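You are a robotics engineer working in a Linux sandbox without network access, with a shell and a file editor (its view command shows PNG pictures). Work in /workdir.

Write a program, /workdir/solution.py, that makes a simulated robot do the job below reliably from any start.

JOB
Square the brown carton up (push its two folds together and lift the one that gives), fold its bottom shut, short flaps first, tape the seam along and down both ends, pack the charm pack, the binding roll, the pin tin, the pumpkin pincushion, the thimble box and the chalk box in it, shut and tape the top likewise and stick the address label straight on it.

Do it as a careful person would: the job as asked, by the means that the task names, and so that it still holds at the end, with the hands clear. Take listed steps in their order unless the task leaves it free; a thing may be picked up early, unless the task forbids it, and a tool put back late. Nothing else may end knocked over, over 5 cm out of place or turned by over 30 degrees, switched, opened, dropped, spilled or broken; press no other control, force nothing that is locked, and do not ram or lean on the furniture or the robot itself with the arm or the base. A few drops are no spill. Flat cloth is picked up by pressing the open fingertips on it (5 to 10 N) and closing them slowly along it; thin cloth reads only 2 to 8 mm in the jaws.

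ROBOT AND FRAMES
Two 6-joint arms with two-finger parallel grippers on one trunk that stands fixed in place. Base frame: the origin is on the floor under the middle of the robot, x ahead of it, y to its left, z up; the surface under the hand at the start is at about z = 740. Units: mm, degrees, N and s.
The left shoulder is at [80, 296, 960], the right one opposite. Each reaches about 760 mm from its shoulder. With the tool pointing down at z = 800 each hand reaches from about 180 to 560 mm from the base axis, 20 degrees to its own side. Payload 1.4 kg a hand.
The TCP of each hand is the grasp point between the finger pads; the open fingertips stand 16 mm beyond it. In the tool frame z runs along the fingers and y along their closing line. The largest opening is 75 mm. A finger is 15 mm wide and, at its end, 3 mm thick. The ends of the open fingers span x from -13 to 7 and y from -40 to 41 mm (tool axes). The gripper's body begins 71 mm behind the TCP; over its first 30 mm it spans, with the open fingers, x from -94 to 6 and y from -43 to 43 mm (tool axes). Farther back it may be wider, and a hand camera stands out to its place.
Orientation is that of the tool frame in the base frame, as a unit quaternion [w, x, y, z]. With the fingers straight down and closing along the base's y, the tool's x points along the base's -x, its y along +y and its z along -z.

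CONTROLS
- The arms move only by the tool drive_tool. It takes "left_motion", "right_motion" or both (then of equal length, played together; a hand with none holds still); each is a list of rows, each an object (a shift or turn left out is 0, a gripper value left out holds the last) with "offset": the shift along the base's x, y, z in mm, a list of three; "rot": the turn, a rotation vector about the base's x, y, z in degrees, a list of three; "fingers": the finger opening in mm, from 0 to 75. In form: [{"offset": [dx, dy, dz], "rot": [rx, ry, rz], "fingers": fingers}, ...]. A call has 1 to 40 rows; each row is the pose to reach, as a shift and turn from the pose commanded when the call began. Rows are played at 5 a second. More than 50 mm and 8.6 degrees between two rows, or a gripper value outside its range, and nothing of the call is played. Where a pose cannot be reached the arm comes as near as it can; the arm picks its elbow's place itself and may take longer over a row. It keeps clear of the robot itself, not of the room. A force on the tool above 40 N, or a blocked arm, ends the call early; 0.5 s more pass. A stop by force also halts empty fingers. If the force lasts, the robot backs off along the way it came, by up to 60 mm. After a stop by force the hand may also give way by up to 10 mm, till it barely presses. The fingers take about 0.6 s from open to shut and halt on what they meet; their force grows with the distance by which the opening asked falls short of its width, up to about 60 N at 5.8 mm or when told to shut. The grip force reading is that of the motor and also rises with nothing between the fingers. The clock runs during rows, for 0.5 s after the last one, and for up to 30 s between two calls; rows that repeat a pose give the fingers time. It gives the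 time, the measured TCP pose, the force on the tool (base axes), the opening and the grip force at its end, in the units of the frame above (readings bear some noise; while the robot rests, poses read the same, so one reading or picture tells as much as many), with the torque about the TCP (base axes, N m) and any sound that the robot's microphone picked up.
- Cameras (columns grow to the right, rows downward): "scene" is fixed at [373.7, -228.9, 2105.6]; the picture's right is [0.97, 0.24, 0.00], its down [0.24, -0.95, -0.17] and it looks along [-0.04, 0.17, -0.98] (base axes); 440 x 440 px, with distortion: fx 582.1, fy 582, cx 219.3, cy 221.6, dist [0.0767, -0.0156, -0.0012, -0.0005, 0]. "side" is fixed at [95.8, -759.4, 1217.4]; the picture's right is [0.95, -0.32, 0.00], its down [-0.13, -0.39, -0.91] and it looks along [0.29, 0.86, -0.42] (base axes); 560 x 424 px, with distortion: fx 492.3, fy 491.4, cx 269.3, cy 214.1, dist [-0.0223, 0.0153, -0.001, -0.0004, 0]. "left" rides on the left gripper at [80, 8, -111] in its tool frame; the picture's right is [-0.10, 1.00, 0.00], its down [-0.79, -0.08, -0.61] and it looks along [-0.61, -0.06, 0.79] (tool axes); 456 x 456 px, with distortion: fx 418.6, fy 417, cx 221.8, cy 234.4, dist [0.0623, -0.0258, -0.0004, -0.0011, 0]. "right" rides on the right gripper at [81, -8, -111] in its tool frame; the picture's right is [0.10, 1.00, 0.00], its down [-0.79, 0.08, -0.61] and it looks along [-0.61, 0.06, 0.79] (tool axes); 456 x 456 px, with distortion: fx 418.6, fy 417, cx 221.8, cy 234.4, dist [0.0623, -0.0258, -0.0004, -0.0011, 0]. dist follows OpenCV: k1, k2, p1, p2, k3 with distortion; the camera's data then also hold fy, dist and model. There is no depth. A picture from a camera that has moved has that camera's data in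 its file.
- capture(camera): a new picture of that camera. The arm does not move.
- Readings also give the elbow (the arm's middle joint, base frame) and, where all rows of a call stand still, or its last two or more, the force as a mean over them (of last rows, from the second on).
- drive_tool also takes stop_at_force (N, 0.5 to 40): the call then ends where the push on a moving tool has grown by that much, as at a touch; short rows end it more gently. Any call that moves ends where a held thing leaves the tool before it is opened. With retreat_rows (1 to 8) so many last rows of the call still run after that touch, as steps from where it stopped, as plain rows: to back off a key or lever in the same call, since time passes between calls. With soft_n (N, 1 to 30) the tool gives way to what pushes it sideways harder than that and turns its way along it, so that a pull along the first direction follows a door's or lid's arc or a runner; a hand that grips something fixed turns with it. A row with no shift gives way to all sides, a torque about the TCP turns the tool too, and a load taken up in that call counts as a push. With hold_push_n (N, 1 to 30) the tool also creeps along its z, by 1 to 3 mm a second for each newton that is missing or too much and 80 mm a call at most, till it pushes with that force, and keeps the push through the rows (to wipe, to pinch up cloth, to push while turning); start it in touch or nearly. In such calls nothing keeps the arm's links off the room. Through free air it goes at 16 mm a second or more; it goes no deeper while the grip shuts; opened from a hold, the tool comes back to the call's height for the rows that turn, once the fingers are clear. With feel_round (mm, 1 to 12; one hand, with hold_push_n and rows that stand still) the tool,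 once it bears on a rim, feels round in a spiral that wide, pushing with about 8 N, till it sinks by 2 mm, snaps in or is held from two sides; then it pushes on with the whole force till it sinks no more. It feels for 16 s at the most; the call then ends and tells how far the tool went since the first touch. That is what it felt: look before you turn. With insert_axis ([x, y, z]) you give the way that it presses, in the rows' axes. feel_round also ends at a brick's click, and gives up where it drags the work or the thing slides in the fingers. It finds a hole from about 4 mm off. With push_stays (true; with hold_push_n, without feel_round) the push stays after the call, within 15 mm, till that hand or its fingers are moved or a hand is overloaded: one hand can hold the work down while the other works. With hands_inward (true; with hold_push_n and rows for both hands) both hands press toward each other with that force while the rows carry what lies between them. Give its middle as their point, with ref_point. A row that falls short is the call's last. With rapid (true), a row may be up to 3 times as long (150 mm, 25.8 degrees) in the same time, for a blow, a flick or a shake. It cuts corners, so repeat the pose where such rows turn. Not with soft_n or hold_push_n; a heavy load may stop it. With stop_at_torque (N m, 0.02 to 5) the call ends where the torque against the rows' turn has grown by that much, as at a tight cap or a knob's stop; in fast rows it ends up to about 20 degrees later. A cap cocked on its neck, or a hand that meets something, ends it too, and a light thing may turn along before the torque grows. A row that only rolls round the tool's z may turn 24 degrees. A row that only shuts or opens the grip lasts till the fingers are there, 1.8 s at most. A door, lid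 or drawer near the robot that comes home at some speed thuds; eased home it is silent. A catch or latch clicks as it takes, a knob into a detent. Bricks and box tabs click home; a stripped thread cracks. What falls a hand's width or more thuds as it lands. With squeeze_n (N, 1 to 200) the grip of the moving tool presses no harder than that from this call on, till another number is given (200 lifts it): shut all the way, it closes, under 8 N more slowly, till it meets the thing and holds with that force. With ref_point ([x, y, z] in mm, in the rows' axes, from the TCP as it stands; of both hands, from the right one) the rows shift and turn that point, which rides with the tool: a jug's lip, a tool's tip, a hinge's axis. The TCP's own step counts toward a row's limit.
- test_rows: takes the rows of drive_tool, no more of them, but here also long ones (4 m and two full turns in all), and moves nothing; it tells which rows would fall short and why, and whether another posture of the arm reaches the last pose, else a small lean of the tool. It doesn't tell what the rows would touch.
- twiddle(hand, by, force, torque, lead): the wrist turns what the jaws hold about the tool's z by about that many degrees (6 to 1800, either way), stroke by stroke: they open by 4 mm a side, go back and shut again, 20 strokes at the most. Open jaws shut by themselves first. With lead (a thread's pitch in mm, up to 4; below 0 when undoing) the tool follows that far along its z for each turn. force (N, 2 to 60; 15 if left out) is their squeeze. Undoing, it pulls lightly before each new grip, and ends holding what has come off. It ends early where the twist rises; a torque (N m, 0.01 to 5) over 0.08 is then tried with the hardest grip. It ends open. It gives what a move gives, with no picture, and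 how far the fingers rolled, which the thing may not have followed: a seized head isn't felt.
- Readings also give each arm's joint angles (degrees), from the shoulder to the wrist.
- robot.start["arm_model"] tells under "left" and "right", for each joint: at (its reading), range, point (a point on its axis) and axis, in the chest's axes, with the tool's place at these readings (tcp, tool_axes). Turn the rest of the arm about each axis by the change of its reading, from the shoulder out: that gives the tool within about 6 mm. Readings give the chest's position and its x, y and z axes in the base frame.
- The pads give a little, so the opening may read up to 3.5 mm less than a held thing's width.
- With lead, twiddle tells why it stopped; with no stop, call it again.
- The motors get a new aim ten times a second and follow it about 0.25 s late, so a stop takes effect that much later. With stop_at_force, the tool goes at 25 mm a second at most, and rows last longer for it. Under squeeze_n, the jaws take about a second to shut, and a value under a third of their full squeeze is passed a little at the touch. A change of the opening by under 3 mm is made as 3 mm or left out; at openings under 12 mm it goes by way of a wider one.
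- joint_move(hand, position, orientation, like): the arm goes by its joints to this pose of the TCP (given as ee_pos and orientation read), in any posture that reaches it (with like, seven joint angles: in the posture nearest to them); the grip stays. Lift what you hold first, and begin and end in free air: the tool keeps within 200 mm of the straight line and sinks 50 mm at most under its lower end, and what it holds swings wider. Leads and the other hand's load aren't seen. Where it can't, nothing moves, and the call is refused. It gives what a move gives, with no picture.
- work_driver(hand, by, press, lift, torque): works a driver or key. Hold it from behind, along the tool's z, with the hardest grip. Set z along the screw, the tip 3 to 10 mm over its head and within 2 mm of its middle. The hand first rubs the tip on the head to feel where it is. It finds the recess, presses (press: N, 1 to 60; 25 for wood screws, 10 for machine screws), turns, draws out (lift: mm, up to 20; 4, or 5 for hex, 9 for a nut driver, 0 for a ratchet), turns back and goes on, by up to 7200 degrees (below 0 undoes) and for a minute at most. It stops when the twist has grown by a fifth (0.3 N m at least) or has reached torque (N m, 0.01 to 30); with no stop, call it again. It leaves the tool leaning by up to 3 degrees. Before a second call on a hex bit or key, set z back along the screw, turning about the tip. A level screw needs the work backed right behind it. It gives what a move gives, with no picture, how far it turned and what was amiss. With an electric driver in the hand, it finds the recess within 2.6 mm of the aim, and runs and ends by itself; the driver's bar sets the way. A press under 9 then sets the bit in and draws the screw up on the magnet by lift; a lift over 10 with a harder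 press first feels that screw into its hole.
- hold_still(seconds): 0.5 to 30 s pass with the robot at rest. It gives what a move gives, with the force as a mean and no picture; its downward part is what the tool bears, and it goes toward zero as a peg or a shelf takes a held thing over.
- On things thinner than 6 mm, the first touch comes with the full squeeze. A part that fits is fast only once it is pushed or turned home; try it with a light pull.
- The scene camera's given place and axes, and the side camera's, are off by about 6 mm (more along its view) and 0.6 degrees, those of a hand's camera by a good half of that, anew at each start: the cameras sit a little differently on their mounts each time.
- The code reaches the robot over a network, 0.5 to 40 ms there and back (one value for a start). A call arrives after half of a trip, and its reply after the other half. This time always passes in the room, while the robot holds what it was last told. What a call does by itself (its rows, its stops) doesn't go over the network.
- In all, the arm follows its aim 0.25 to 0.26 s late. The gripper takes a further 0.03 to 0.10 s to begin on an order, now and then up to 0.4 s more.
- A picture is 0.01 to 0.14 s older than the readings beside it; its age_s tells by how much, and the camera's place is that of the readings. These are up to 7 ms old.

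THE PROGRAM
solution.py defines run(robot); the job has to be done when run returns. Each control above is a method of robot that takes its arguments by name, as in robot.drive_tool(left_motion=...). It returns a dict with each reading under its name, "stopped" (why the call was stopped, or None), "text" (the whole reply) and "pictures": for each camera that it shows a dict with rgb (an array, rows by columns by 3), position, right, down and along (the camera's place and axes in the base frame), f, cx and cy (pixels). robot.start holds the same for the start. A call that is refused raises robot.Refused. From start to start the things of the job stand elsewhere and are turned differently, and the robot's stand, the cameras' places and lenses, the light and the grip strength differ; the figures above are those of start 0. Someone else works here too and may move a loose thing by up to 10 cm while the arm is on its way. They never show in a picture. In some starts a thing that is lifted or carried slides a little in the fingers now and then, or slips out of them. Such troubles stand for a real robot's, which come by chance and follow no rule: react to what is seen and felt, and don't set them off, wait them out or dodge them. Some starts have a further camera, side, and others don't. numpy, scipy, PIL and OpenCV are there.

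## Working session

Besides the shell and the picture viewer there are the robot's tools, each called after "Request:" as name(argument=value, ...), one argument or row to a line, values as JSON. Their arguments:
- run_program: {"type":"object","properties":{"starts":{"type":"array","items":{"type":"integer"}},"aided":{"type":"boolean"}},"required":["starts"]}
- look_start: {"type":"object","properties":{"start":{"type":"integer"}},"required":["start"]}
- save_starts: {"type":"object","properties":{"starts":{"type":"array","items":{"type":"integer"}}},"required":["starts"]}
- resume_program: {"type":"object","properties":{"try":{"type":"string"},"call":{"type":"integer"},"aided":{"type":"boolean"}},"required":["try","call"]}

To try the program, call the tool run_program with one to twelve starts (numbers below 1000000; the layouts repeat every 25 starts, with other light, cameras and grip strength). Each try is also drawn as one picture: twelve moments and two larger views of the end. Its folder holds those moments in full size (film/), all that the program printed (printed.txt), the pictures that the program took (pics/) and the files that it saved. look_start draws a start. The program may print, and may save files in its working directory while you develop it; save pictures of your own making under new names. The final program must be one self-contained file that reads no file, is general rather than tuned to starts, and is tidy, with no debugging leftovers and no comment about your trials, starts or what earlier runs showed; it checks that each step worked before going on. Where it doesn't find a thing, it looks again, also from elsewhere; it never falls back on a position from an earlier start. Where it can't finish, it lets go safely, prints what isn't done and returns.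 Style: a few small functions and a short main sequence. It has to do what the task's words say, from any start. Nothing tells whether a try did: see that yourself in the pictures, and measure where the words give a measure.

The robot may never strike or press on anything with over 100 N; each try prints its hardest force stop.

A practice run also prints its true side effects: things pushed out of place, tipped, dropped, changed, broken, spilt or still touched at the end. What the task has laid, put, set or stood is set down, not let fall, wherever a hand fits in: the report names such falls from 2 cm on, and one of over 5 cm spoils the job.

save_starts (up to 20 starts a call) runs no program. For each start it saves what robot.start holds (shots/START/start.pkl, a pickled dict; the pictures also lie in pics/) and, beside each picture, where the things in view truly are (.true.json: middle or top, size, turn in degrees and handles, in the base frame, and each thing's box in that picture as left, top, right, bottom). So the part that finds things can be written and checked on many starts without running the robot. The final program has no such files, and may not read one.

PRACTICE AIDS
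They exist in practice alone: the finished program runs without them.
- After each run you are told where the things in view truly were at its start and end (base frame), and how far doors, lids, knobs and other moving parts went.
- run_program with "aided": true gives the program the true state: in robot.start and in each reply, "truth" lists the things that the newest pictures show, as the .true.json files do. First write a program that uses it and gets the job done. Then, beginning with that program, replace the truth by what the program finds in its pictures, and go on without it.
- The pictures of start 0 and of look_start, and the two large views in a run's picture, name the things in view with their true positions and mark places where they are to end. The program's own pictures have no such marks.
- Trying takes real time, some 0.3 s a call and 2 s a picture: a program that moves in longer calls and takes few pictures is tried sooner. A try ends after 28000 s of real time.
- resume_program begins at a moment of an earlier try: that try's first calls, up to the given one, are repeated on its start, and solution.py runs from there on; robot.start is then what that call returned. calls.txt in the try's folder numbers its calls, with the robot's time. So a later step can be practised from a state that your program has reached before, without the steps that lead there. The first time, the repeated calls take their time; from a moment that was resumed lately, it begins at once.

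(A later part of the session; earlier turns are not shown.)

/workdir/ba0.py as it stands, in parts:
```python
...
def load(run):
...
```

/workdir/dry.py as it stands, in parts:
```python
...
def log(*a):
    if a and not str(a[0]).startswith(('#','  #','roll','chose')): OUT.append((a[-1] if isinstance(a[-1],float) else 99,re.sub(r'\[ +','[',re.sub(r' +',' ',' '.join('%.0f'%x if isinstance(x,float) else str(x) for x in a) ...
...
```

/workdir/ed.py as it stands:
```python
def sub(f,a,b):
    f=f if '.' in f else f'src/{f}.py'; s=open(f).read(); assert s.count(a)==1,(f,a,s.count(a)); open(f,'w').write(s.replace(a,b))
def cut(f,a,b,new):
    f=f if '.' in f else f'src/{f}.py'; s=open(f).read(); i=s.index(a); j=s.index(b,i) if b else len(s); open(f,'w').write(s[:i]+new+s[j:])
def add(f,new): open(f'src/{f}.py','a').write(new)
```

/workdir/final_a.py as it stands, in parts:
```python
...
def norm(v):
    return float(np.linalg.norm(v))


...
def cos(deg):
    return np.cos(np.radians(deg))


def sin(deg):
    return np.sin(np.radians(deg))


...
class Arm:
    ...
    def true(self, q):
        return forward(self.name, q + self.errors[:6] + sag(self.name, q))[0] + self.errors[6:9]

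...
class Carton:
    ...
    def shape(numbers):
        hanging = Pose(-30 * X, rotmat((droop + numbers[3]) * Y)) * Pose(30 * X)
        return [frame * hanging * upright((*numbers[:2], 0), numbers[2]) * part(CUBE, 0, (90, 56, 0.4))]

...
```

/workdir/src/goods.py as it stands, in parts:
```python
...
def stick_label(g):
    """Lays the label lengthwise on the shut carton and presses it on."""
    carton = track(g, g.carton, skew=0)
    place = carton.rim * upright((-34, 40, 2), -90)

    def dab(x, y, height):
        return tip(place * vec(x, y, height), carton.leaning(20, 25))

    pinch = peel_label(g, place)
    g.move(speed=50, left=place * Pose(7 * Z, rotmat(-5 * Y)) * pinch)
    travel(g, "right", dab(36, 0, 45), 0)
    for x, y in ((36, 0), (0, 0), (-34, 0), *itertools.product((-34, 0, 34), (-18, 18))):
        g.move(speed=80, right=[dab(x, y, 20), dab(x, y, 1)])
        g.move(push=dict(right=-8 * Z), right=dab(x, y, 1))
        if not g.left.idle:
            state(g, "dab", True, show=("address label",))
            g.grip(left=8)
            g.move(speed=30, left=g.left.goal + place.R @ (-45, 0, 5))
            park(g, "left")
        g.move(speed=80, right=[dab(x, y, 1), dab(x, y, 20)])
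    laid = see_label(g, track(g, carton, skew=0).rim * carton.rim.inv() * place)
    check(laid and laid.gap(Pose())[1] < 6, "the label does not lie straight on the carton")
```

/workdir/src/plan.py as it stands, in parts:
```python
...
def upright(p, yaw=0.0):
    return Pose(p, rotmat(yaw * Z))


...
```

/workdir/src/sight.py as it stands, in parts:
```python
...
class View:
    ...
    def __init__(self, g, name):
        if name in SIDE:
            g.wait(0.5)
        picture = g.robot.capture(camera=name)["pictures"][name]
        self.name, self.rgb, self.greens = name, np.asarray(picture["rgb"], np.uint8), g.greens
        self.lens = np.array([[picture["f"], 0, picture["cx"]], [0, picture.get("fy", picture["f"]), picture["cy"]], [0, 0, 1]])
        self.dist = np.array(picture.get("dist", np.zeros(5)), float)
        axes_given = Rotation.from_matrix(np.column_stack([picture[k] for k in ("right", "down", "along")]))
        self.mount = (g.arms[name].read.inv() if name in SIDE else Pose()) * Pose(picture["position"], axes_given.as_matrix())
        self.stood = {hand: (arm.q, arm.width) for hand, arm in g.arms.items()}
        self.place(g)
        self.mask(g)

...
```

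View /workdir/runs/109_start224/film.png

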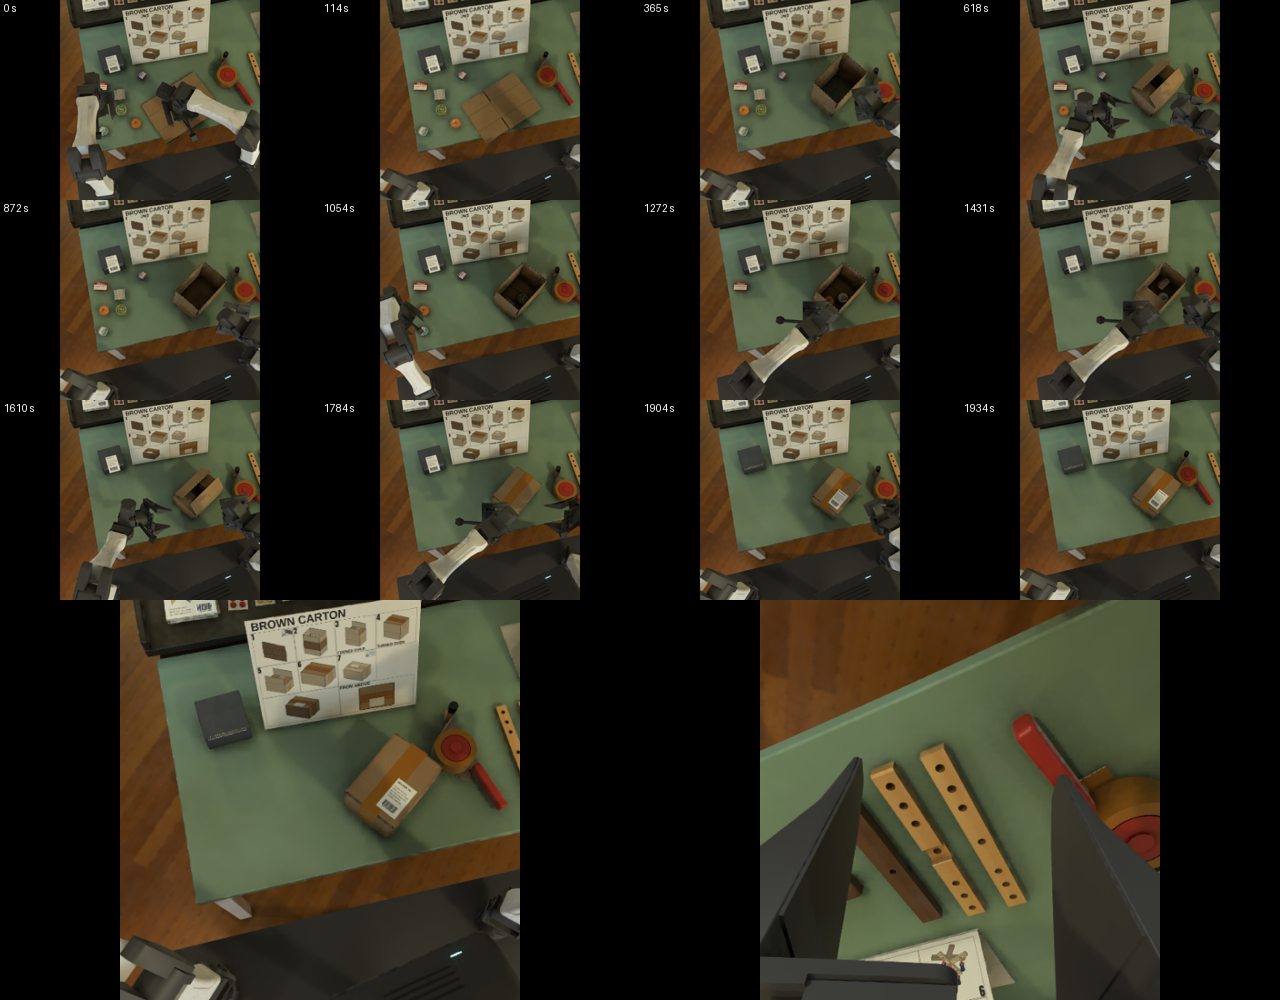

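```bash
cd /workdir && cat > ends.py <<'E'
# ends.py RUN : last scene picture of each try, cropped round the carton, with the last hand pictures of it
import sys,glob,json,cv2,numpy as np,os
R=sorted(glob.glob(f'runs/{sys.argv[1]}_*/')); o=[]
for r in R:
    J=sorted(glob.glob(r+'pics/*_scene.json'),key=lambda f:int(os.path.basename(f).split('_')[0]))
    f=sorted(glob.glob(r+'film/*.png'))[-1]; im=cv2.imread(f); c=json.load(open(J[-1]))
    p=np.array([440,-180,843.])-c['position']; z=p@c['along']; s=im.shape[1]/440
    u,v=int(s*(c['cx']+c['f']*(p@c['right'])/z)),int(s*(c['cy']+c['f']*(p@c['down'])/z)); h=int(95*s)
    a=cv2.resize(cv2.copyMakeBorder(im,h,h,h,h,0)[v:v+2*h,u:u+2*h],(380,380),interpolation=cv2.INTER_CUBIC)
    a=np.uint8(255*(a/255)**.7); cv2.putText(a,r.split('start')[1][:-1],(5,22),0,.8,(255,255,255),2); o.append(a)
while len(o)%4: o.append(o[0]*0)
cv2.imwrite('v/a.png',np.vstack([np.hstack(o[i:i+4]) for i in range(0,len(o),4)]))
E
python3 ends.py 109; cat runs/109_start224/pics/920_scene.json | cut -c1-400
```

```text
{"position": [50.0, 97.5, 2057.8], "right": [-0.2343, -0.9722, 0.0], "down": [-0.9275, 0.2235, -0.2995], "along": [0.2912, -0.0702, -0.9541], "f": 582.1, "cx": 219.3, "cy": 221.6, "fy": 582.0, "dist": [0.0767, -0.0156, -0.0012, -0.0005, 0], "model": "radial", "age_s": 0.1}
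```

View /workdir/v/a.png

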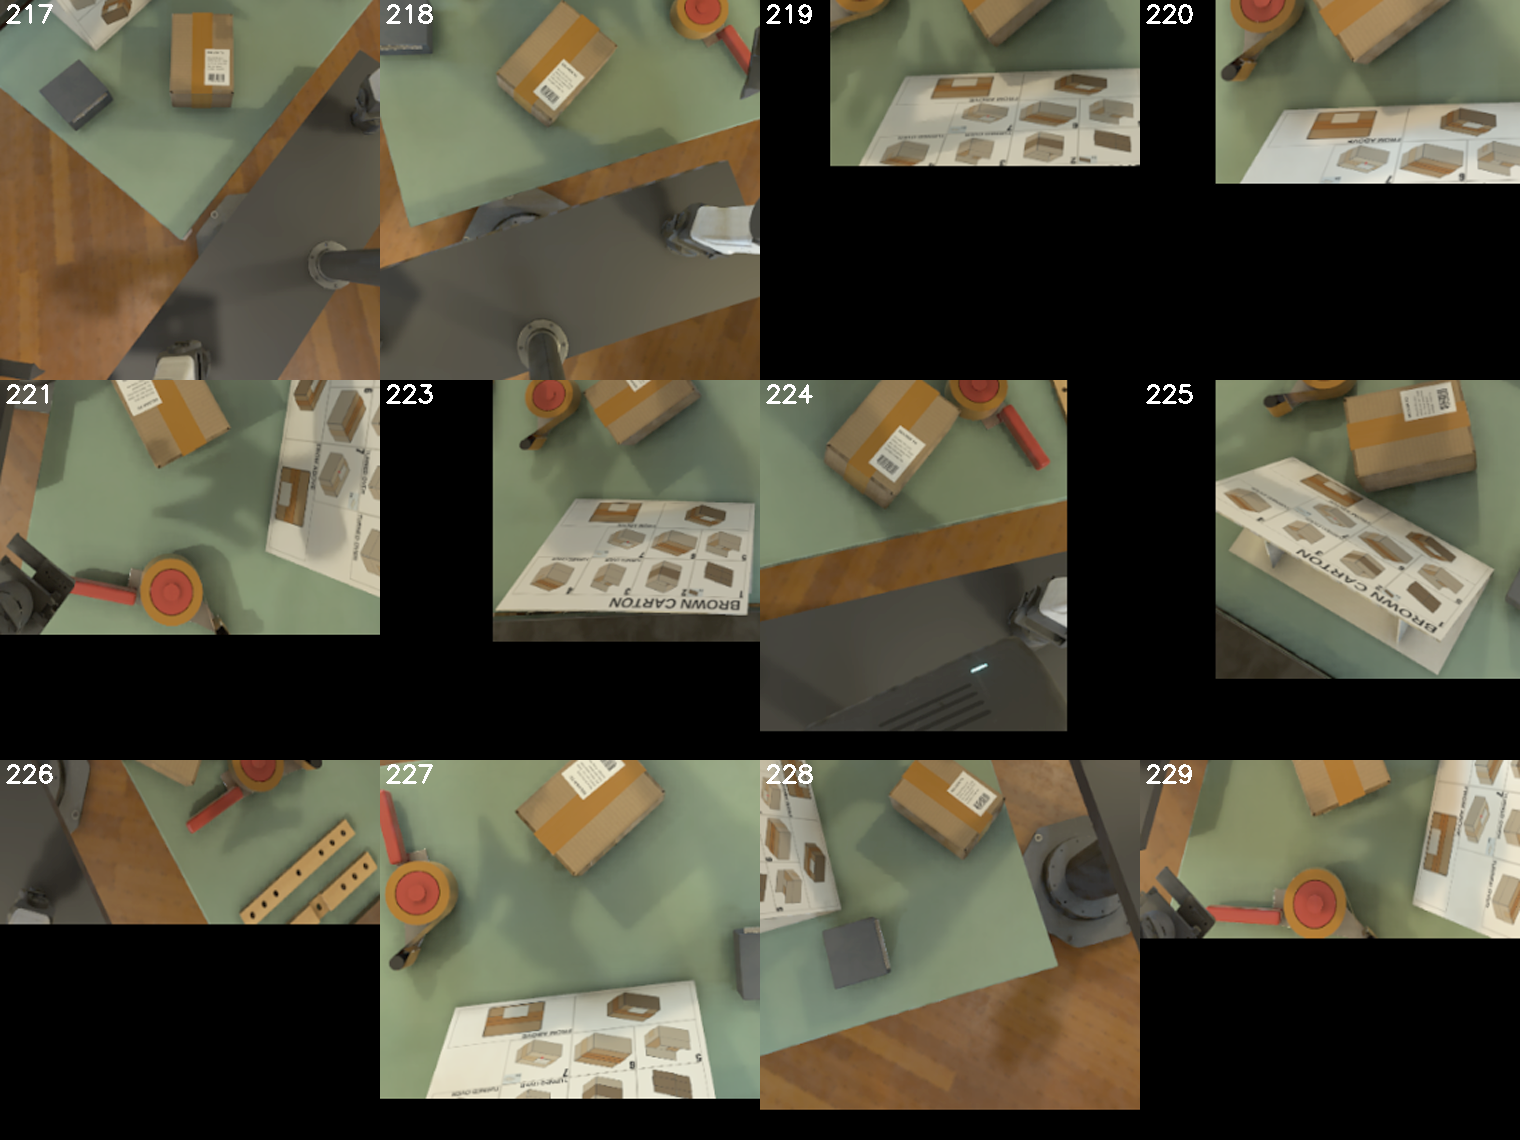

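```bash
cd /workdir && cat > ends.py <<'E'
# ends.py RUN [first last] : for each try the last scene picture and the last hand pictures of the shut carton
import sys,glob,json,cv2,numpy as np,os
R=sorted(glob.glob(f'runs/{sys.argv[1]}_*/')); rows=[]
if len(sys.argv)>2: R=R[int(sys.argv[2]):int(sys.argv[3])]
P=np.array([440,-180,815.])
def crop(j,half=135,S=300):
    c=json.load(open(j)); im=cv2.imread(j[:-4]+'png'); p=P-c['position']; z=p@c['along']
    u,v=int(c['cx']+c['f']*(p@c['right'])/z),int(c['cy']+c['f']*(p@c['down'])/z); h=int(half*c['f']/z)
    if z<250 or not(100<u<356 and 80<v<340) and 'scene' not in j: return None
    a=cv2.resize(cv2.copyMakeBorder(im,h,h,h,h,0)[v:v+2*h,u:u+2*h],(S,S),interpolation=cv2.INTER_CUBIC)
    return np.uint8(255*(a/255)**.7)
for r in R:
    J=lambda n:sorted(glob.glob(r+f'pics/*_{n}.json'),key=lambda f:-int(os.path.basename(f).split('_')[0]))
    t=[crop(J('scene')[0],160)]+[next(a for a in map(lambda j:crop(j,150),J(n)) if a is not None) for n in ('left','right')]
    cv2.putText(t[0],r.split('start')[1][:-1],(5,22),0,.8,(255,255,255),2); rows.append(np.hstack(t))
if len(rows)%2: rows.append(rows[0]*0)
cv2.imwrite('v/a.png',np.vstack([np.hstack(rows[i:i+2]) for i in range(0,len(rows),2)]))
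E
python3 ends.py 109
```

```text
(no output)
```

View /workdir/v/a.png

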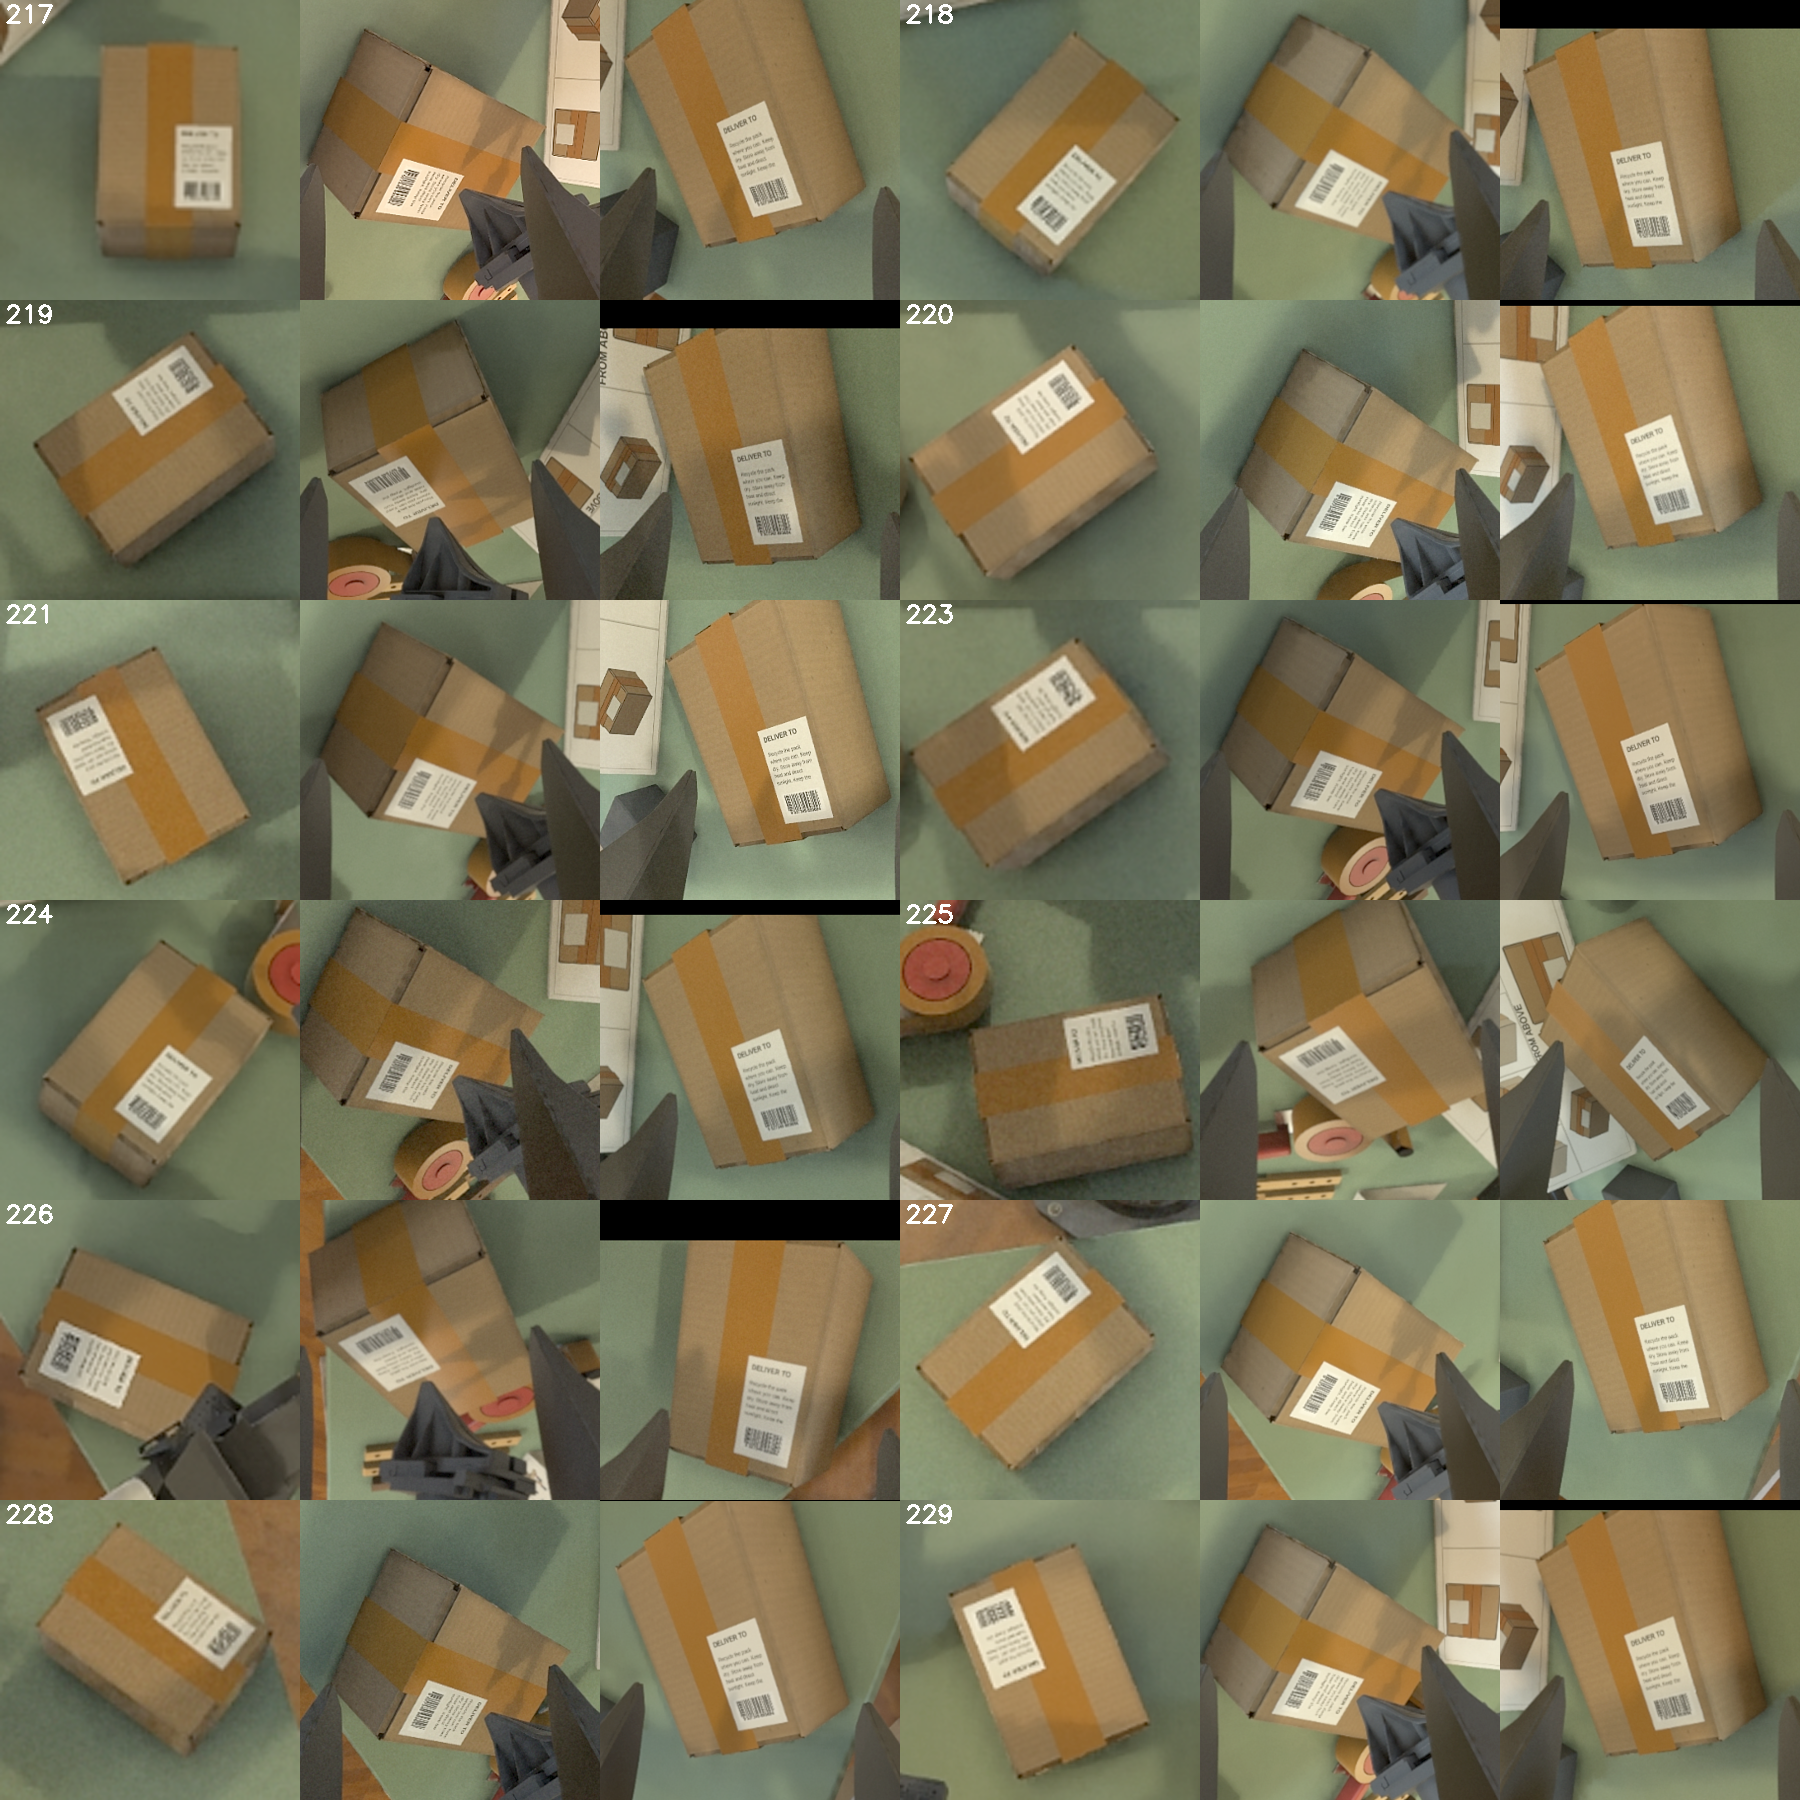

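```bash
cd /workdir; cat > /tmp/a.py <<'E'
import sys,glob,json,cv2,numpy as np,os
o=[]
n=np.array([np.cos(np.radians(-54)),np.sin(np.radians(-54)),0]); P=np.array([440,-190,792.])+102*n
for r in sorted(glob.glob('runs/109_*/')):
    J=sorted(glob.glob(r+'pics/*.json'),key=lambda f:int(os.path.basename(f).split('_')[0])); N=int(os.path.basename(J[-1]).split('_')[0]); C=[]
    for j in J:
        if int(os.path.basename(j).split('_')[0])<N-105: continue
        c=json.load(open(j)); p=P-c['position']; z=p@c['along']
        u,v=c['cx']+c['f']*(p@c['right'])/z,c['cy']+c['f']*(p@c['down'])/z
        if z>60 and 15<u<430 and 15<v<400: C.append((-p@n/np.linalg.norm(p),j,int(u),int(v),int(min(220,110*c['f']/z))))
    f,j,u,v,h=max(C); im=cv2.imread(j[:-4]+'png')
    a=np.uint8(255*(cv2.resize(cv2.copyMakeBorder(im,h,h,h,h,0)[v:v+2*h,u:u+2*h],(300,300),interpolation=cv2.INTER_CUBIC)/255)**.6)
    cv2.putText(a,'%s %.2f %s'%(r[-4:-1],f,os.path.basename(j)[:-5]),(3,18),0,.55,(255,255,255),2); o.append(a)
cv2.imwrite('v/a.png',np.vstack([np.hstack(o[i:i+4]) for i in range(0,12,4)]))
# the sheet
best=[]
for j in sorted(glob.glob('runs/109_start218/pics/0[0-4]*_[lr]*.png')):
    im=cv2.imread(j); best.append(((im.min(2)>150).mean(),j))
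cv2.imwrite('v/b.png',np.hstack([cv2.resize(cv2.imread(j),None,fx=1.6,fy=1.6,interpolation=cv2.INTER_CUBIC) for _,j in sorted(best)[-2:]]))
E
python3 /tmp/a.py
```

```text
(no output)
```

View /workdir/v/a.png

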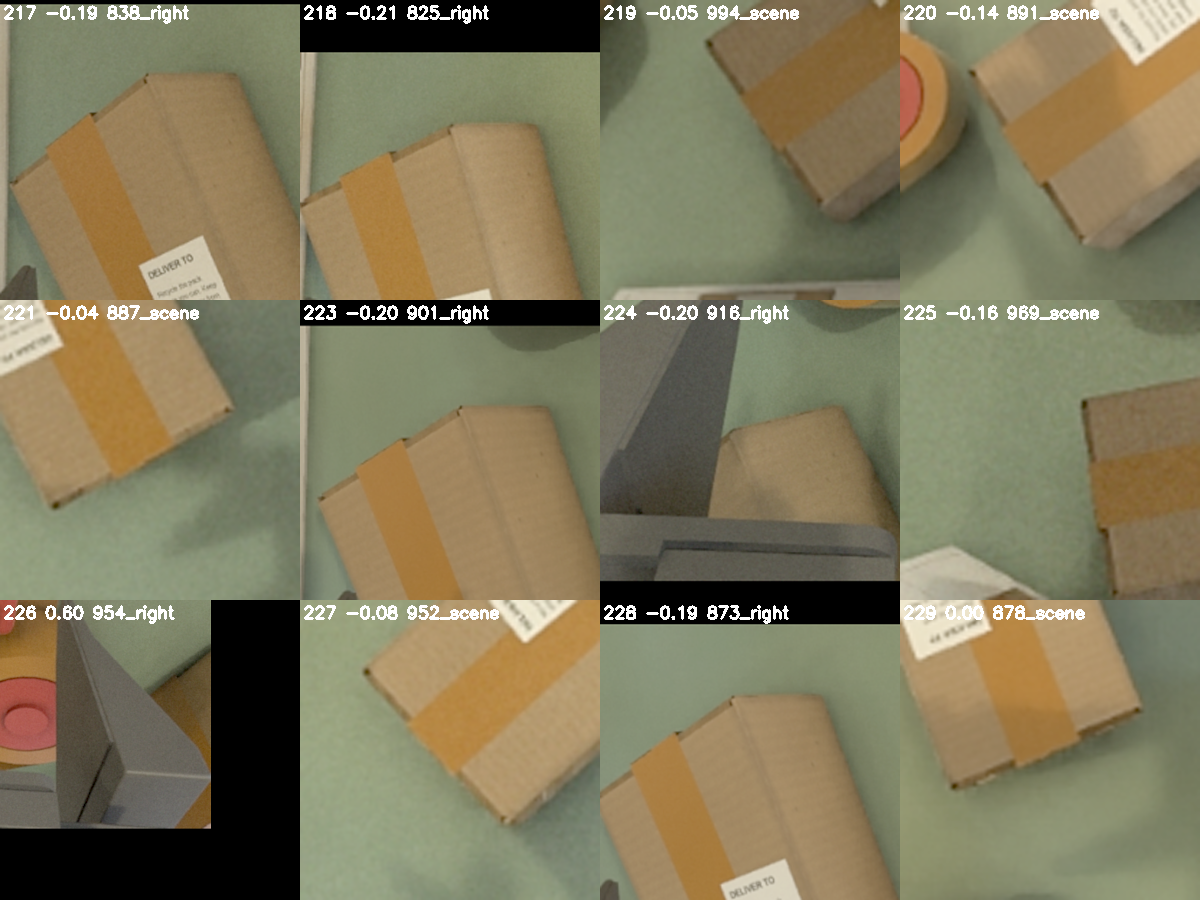

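View /workdir/v/b.png

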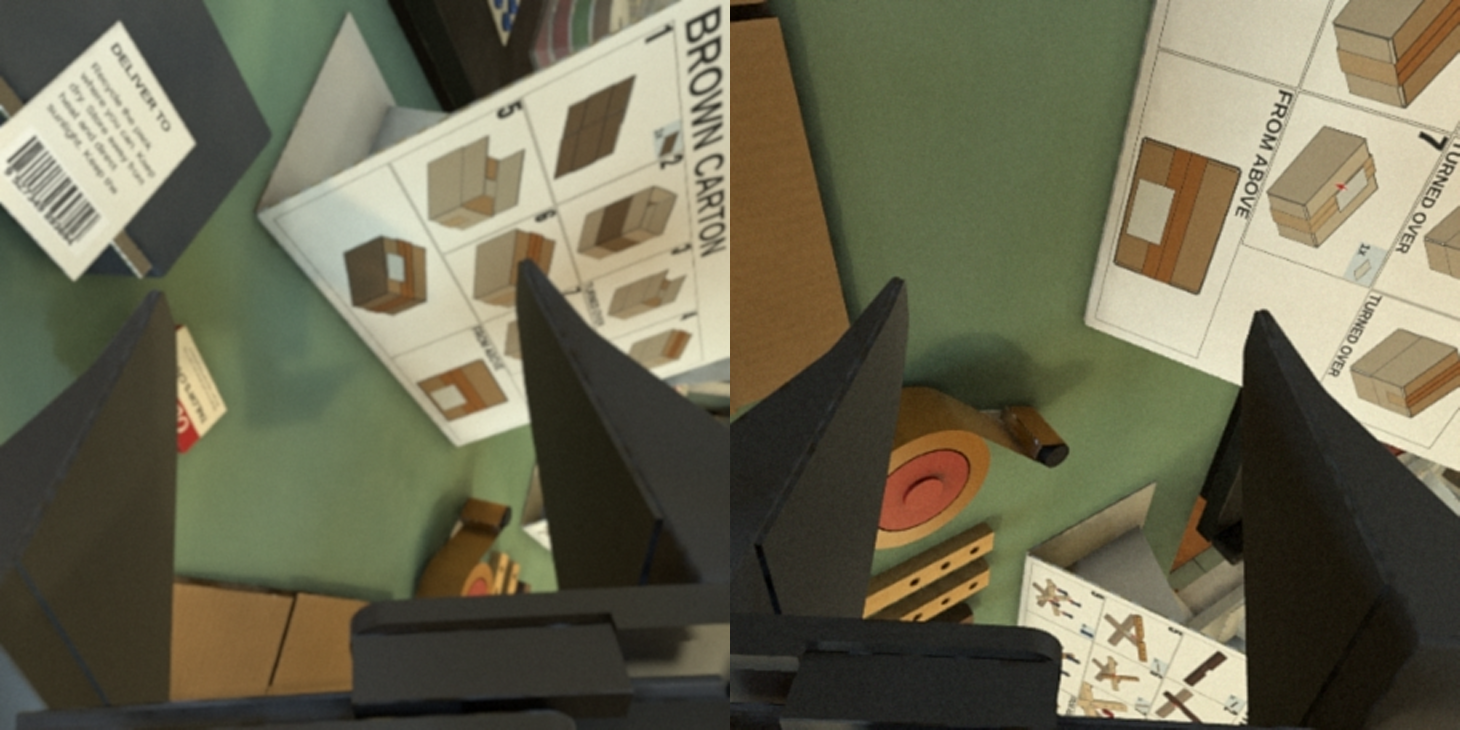

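```bash
cd /workdir && cat > /tmp/a.py <<'E'
exec(open('/workdir/off.py').read())
import json
for L in (19,0,1):
    for j in sorted(glob.glob(f'shots/{L}/**/*scene*.true.json',recursive=True))[:1]:
        T=json.load(open(j)); T=T if isinstance(T,list) else T.get('things',T)
        print(L,[(t['name'],t.get('centre',t.get('middle')),t.get('yaw')) for t in T if 'gun' in t['name'] or 'swift' in t['name']])
E
python3 /tmp/a.py; grep -l "" runs/*_start{119,144,169,194}/log.txt 2>/dev/null | while read f; do echo $f; awk '/tidy_up/,0' $f | cut -c1-100; done; cat runs/109_start225/printed.txt; grep -n -i "stop\|left the\|refus" runs/109_start225/calls.txt | head; python3 - <<'E'
import cv2,glob,numpy as np,os
o=[]
for s in (219,225):
    F=sorted(glob.glob(f'/workdir/runs/109_start{s}/film/*.png'))
    o.append(np.hstack([cv2.resize(cv2.imread(f),(520,520)) for f in (F[1],F[-2],F[-1])]))
cv2.imwrite('/workdir/v/a.png',np.uint8(255*(np.vstack(o)/255)**.7))
E
```

```text
19 []
0 []
1 []
runs/094_start119/log.txt
STEP 477 tidy_up
gun [341.8 -427. 32. ] 0.61 0.38
shift gun r [379. -359.] 12.0
gun [342.3 -426.8 31.2] 0.55 0.38
shift gun r [379. -359.] 12.0
#489 took gun 
gun [377.5 -361.2 6.7] 0.53 0.39
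runs/096_start144/log.txt
STEP 879 tidy_up
gun [356.8 -402.5 30. ] 0.69 0.44
shift gun r [384. -362.] 12.0
gun [356.6 -402.2 29.3] 0.56 0.56
shift gun r [384. -362.] 12.0
#892 took gun carton[487 -99 792] y-50 t90
gun [384.6 -365.1 7. ] 0.64 0.37
runs/099_start169/log.txt
STEP 994 tidy_up
gun [344.9 -432.9 33. ] 0.60 0.43
shift gun r [385. -366.] 12.0
gun [346.3 -432. 31.3] 0.52 0.44
shift gun r [385. -366.] 12.0
#1008 took gun carton[506 -106 792] y-50 t90
gun [382.6 -369. 6.3] 0.55 0.41
runs/104_start194/log.txt
STEP 929 tidy_up
gun [370.3 -429.9 33.2] 0.63 0.43
shift gun r [379. -361.] 12.0
gun [368.7 -429.8 32.4] 0.55 0.55
shift gun r [379. -361.] 12.0
#943 took gun carton[493 -111 792] y-55 t90
gun [380.7 -361.7 5.4] 0.66 0.47
Trouble: an arm was stopped
Trouble: an arm was stopped
Trouble: an arm was stopped
Trouble: the gun is not back in its place
The job is done.
```

View /workdir/v/a.png

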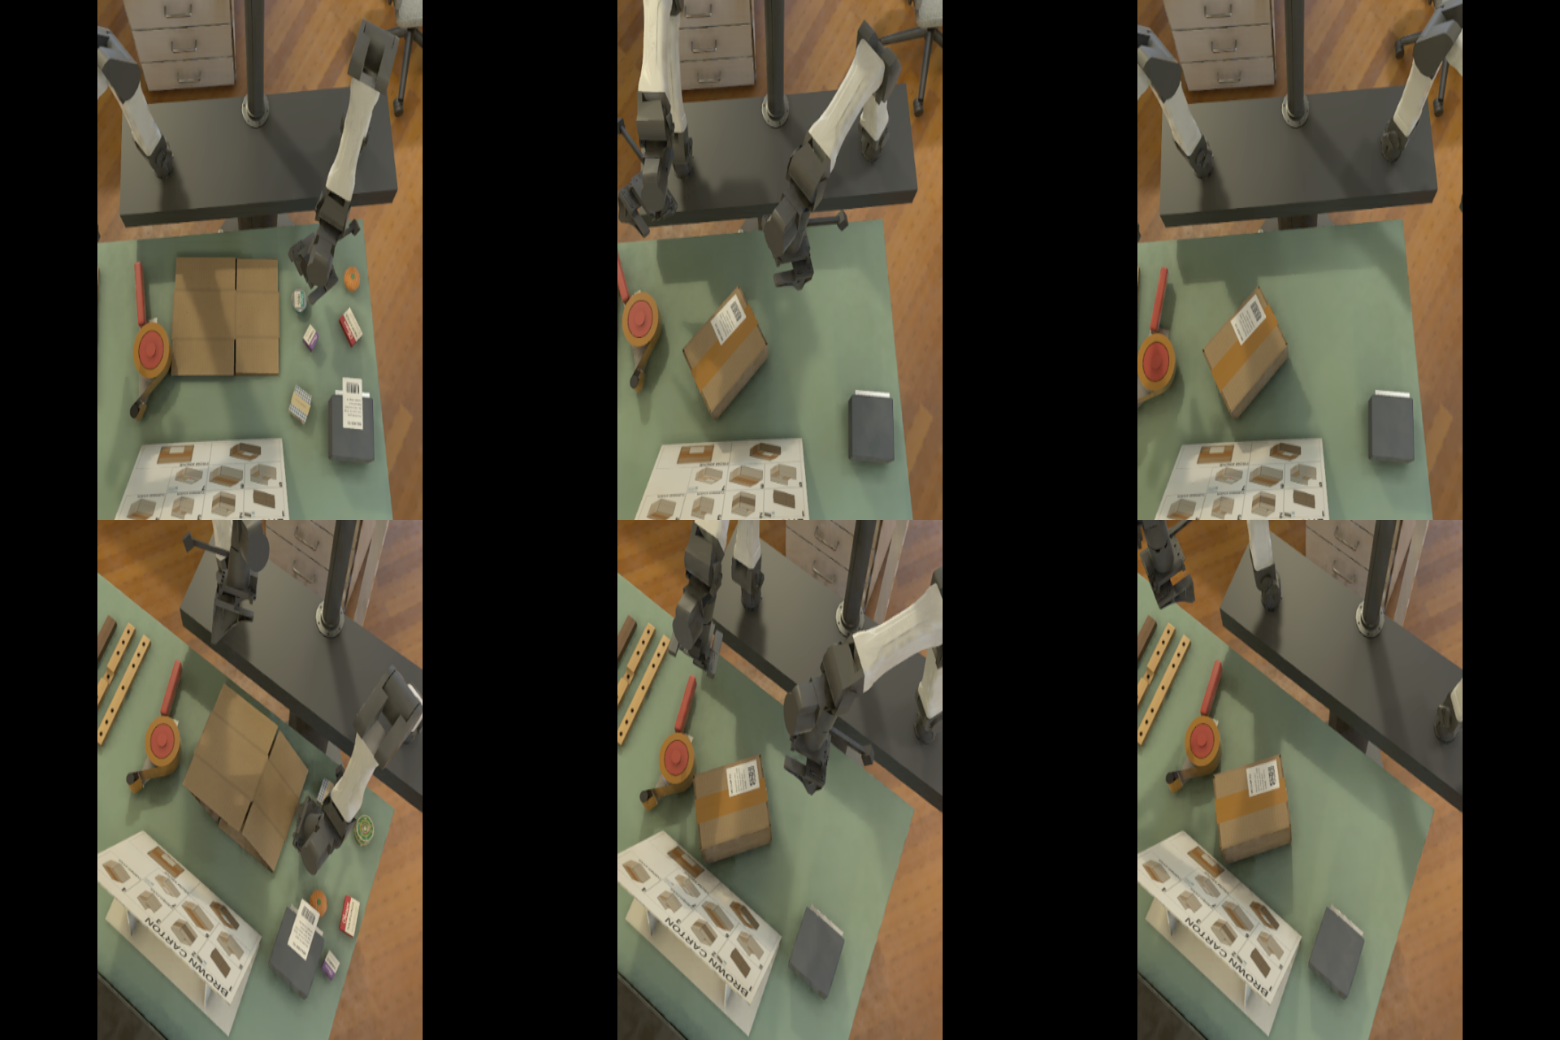

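```bash
cd /workdir && cat > /tmp/a.py <<'E'
import glob,json,cv2,numpy as np,os
last=None
for j in sorted(glob.glob('runs/109_start219/pics/*_scene.json'),key=lambda f:int(os.path.basename(f).split('_')[0])):
    c=json.load(open(j)); im=cv2.imread(j[:-4]+'png').astype(float)+2
    m=np.uint8((np.log(im[...,2]/im[...,1])>.75)&(np.abs(np.log(im[...,0]/im[...,1])+.2)<.3)); d=cv2.distanceTransform(cv2.morphologyEx(m,cv2.MORPH_CLOSE,np.ones((3,3))),cv2.DIST_L2,3)
    if d.max()<9: continue
    v,u=np.unravel_index(d.argmax(),d.shape); r=np.array(c['along'])+np.array(c['right'])*(u-c['cx'])/c['f']+np.array(c['down'])*(v-c['cy'])/c['f']
    p=(c['position']+r*(794-c['position'][2])/r[2])[:2]
    if last is None or np.linalg.norm(p-last)>12: print(os.path.basename(j)[:4],np.round(p),end=' | ')
    last=p
E
python3 /tmp/a.py; echo; cat tryat.py | head -30; grep -h "^pinch" runs/10[458]_*/log.txt | sort | uniq -c; grep -h "label \[" runs/108_*/log.txt | grep "^#" | cut -c1-110 | head -24
```

```text
000_ [ 415. -342.] | 159_ [ 422. -371.] | 184_ [ 429. -451.] | 280_ [ 339. -433.] | 395_ [ 311. -464.] | 464_ [ 341. -437.] | 904_ [ 311. -461.] | 973_ [ 351. -441.] | 1062 [ 431. -446.] | 
# python3 tryat.py 'code' RUN_START:CALL ... : dry run from recorded states
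src=open('/workdir/dry.py').read(); exec(src[:src.index('def one(s)')])
ims=[]; DEV.last={}
for a in sys.argv[2:]:
    r,n=a.split(':'); g=mock_of(r,int(n)); OUT=[]; bad=''; t0=time.time()
    try: exec(sys.argv[1],globals(),dict(g=g))
    except Exception as e:
        tb=traceback.extract_tb(e.__traceback__)[2:]; bad='%s in %s'%(str(e)[:90],'>'.join(f.name+('' if isinstance(e,Failed) else ':%d'%f.lineno) for f in tb if f.name!='check'))
    print(a,'; '.join(k for k,_ in itertools.groupby(o for _,o in OUT)),bad,'(%.0fs)'%(time.time()-t0)); ims.append(draw(g,a))
montage(ims,4,gamma=1)
      2 pinch -10 26 13.3
      1 pinch -10 34 11.7
      1 pinch 0 26 14.9
     22 pinch 0 26 15.0
      1 pinch 0 34 13.7
#877 label [5.5 -5.9 -0.7 1.3] 0.52 label[384 -153 897] y-142 t34
#922 label [2.2 -1.4 0.9 0. ] 0.68 label[388 -151 845] y-142 t0
#855 label [-0.7 0.5 -0.4 3.9] 0.61 label[383 -170 900] y-144 t33
#900 label [1.6 -1.9 -0.4 0. ] 0.76 label[385 -177 845] y-144 t0
#918 label [3.5 3. -2.3 -2.9] 0.65 label[383 -189 900] y-143 t34
#964 label [3.5 0.4 1.9 0. ] 0.80 label[382 -193 845] y-141 t0
#882 label [4.9 -0.3 1.9 3.6] 0.60 label[392 -186 898] y-145 t33
#928 label [2.6 -4.8 -3.9 0. ] 0.84 label[390 -192 845] y-147 t0
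#848 label [0.9 1.2 0.2 -0.1] 0.65 label[381 -192 901] y-145 t33
#894 label [3. -0.9 -1.1 0. ] 0.80 label[381 -197 845] y-145 t0
#913 label [4. -1.9 0.6 4.9] 0.71 label[388 -186 901] y-142 t33
#959 label [-1.3 -3.9 -3.2 0. ] 0.72 label[389 -190 845] y-144 t0
#805 label [-2.8 0.9 0.7 2.2] 0.77 label[396 -175 901] y-143 t34
#851 label [1.8 -2.6 -0.3 0. ] 0.79 label[398 -184 845] y-143 t0
#872 label [-0.6 -0.7 0.2 1.6] 0.57 label[388 -153 898] y-139 t34
#917 label [4.2 -1.6 -0.2 0. ] 0.77 label[392 -160 845] y-139 t0
#847 label [0.7 -2.2 -0.5 1.8] 0.64 label[406 -174 902] y-140 t33
#893 label [0.8 -2.6 -0.6 0. ] 0.83 label[407 -177 845] y-140 t0
#803 label [-42.2 1.4 7.5 7.1] 0.28 label[393 -174 893] y-147 t40
#807 label [-57.3 -10.8 26.1 -3.7] 0.19 
#811 label [7. 5.4 -0.9 6. ] 0.54 
#857 label [-4.3 -1.9 -0.3 0. ] 0.77 label[388 -179 845] y-147 t0
#991 label [-1.7 4.4 -1.5 1.5] 0.67 label[417 -163 900] y-143 t33
#1037 label [3.3 1.9 -0.2 0. ] 0.66 label[420 -173 845] y-143 t0
```

```bash
cd /workdir && python3 - <<'E'
import glob,cv2,numpy as np,os
F=[f for f in sorted(glob.glob('runs/109_start219/pics/*_scene.png'),key=lambda f:int(os.path.basename(f).split('_')[0])) if 120<=int(os.path.basename(f).split('_')[0])<=285]
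o=[]
for f in F[:15]:
    a=np.uint8(255*(cv2.imread(f)[130:420,0:290]/255)**.7); cv2.putText(a,os.path.basename(f)[:3],(3,18),0,.6,(255,255,255),2); o.append(a)
while len(o)%5: o.append(o[0]*0)
cv2.imwrite('v/a.png',np.vstack([np.hstack(o[i:i+5]) for i in range(0,len(o),5)])); print(len(F))
E
cp src/goods.py /tmp/goods_a.py
python3 - <<'E'
import os; os.chdir('/workdir')
import sys; sys.path.insert(0,'.')
from ed import *
sub('goods','upright((-34, 40, 2), -90)','upright((-34, 0, 2), -90)')
E
A=$(for r in runs/108_*/ runs/105_*/; do n=$(grep "STEP.*stick_label" $r/log.txt | head -1 | cut -d' ' -f2); [ -n "$n" ] && echo "$(basename $r | sed 's/start//'):$n"; done); cp v/a.png v/b.png; python3 tryat.py 'import builtins; globals()["log"]=lambda *a: print(*a,end=" ") if a[0]=="pinch" else 0; stick_label(g)' $A 2>&1 | cut -c1-170
```

```text
12
pinch 0 42 12.333333333333334 108_201:856   (2s)
pinch 0 42 12.333333333333334 108_204:834   (1s)
pinch 0 42 12.333333333333334 108_206:896   (2s)
pinch -20 34 9.378893722436487 108_208:860   (2s)
pinch 0 42 12.333333333333334 108_210:827   (2s)
pinch 0 42 12.333333333333334 108_211:892   (2s)
pinch 0 42 12.333333333333334 108_212:783   (2s)
pinch 0 42 12.333333333333334 108_213:851   (2s)
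pinch 0 42 12.333333333333334 108_214:825   (2s)
pinch 0 42 12.333333333333334 108_215:780   (2s)
pinch -20 34 9.378893722436487 108_216:968   (2s)
pinch 0 42 12.333333333333334 105_189:860   (2s)
pinch 0 42 12.333333333333334 105_196:836   (2s)
pinch 0 42 12.333333333333334 105_197:842   (1s)
pinch 0 42 12.333333333333334 105_200:836   (1s)
pinch 0 42 12.333333333333334 105_203:824   (2s)
pinch -10 42 10.666666666666668 105_205:853   (2s)
pinch 0 42 12.333333333333334 105_207:877   (2s)
pinch 0 42 12.333333333333334 105_222:826   (1s)
```

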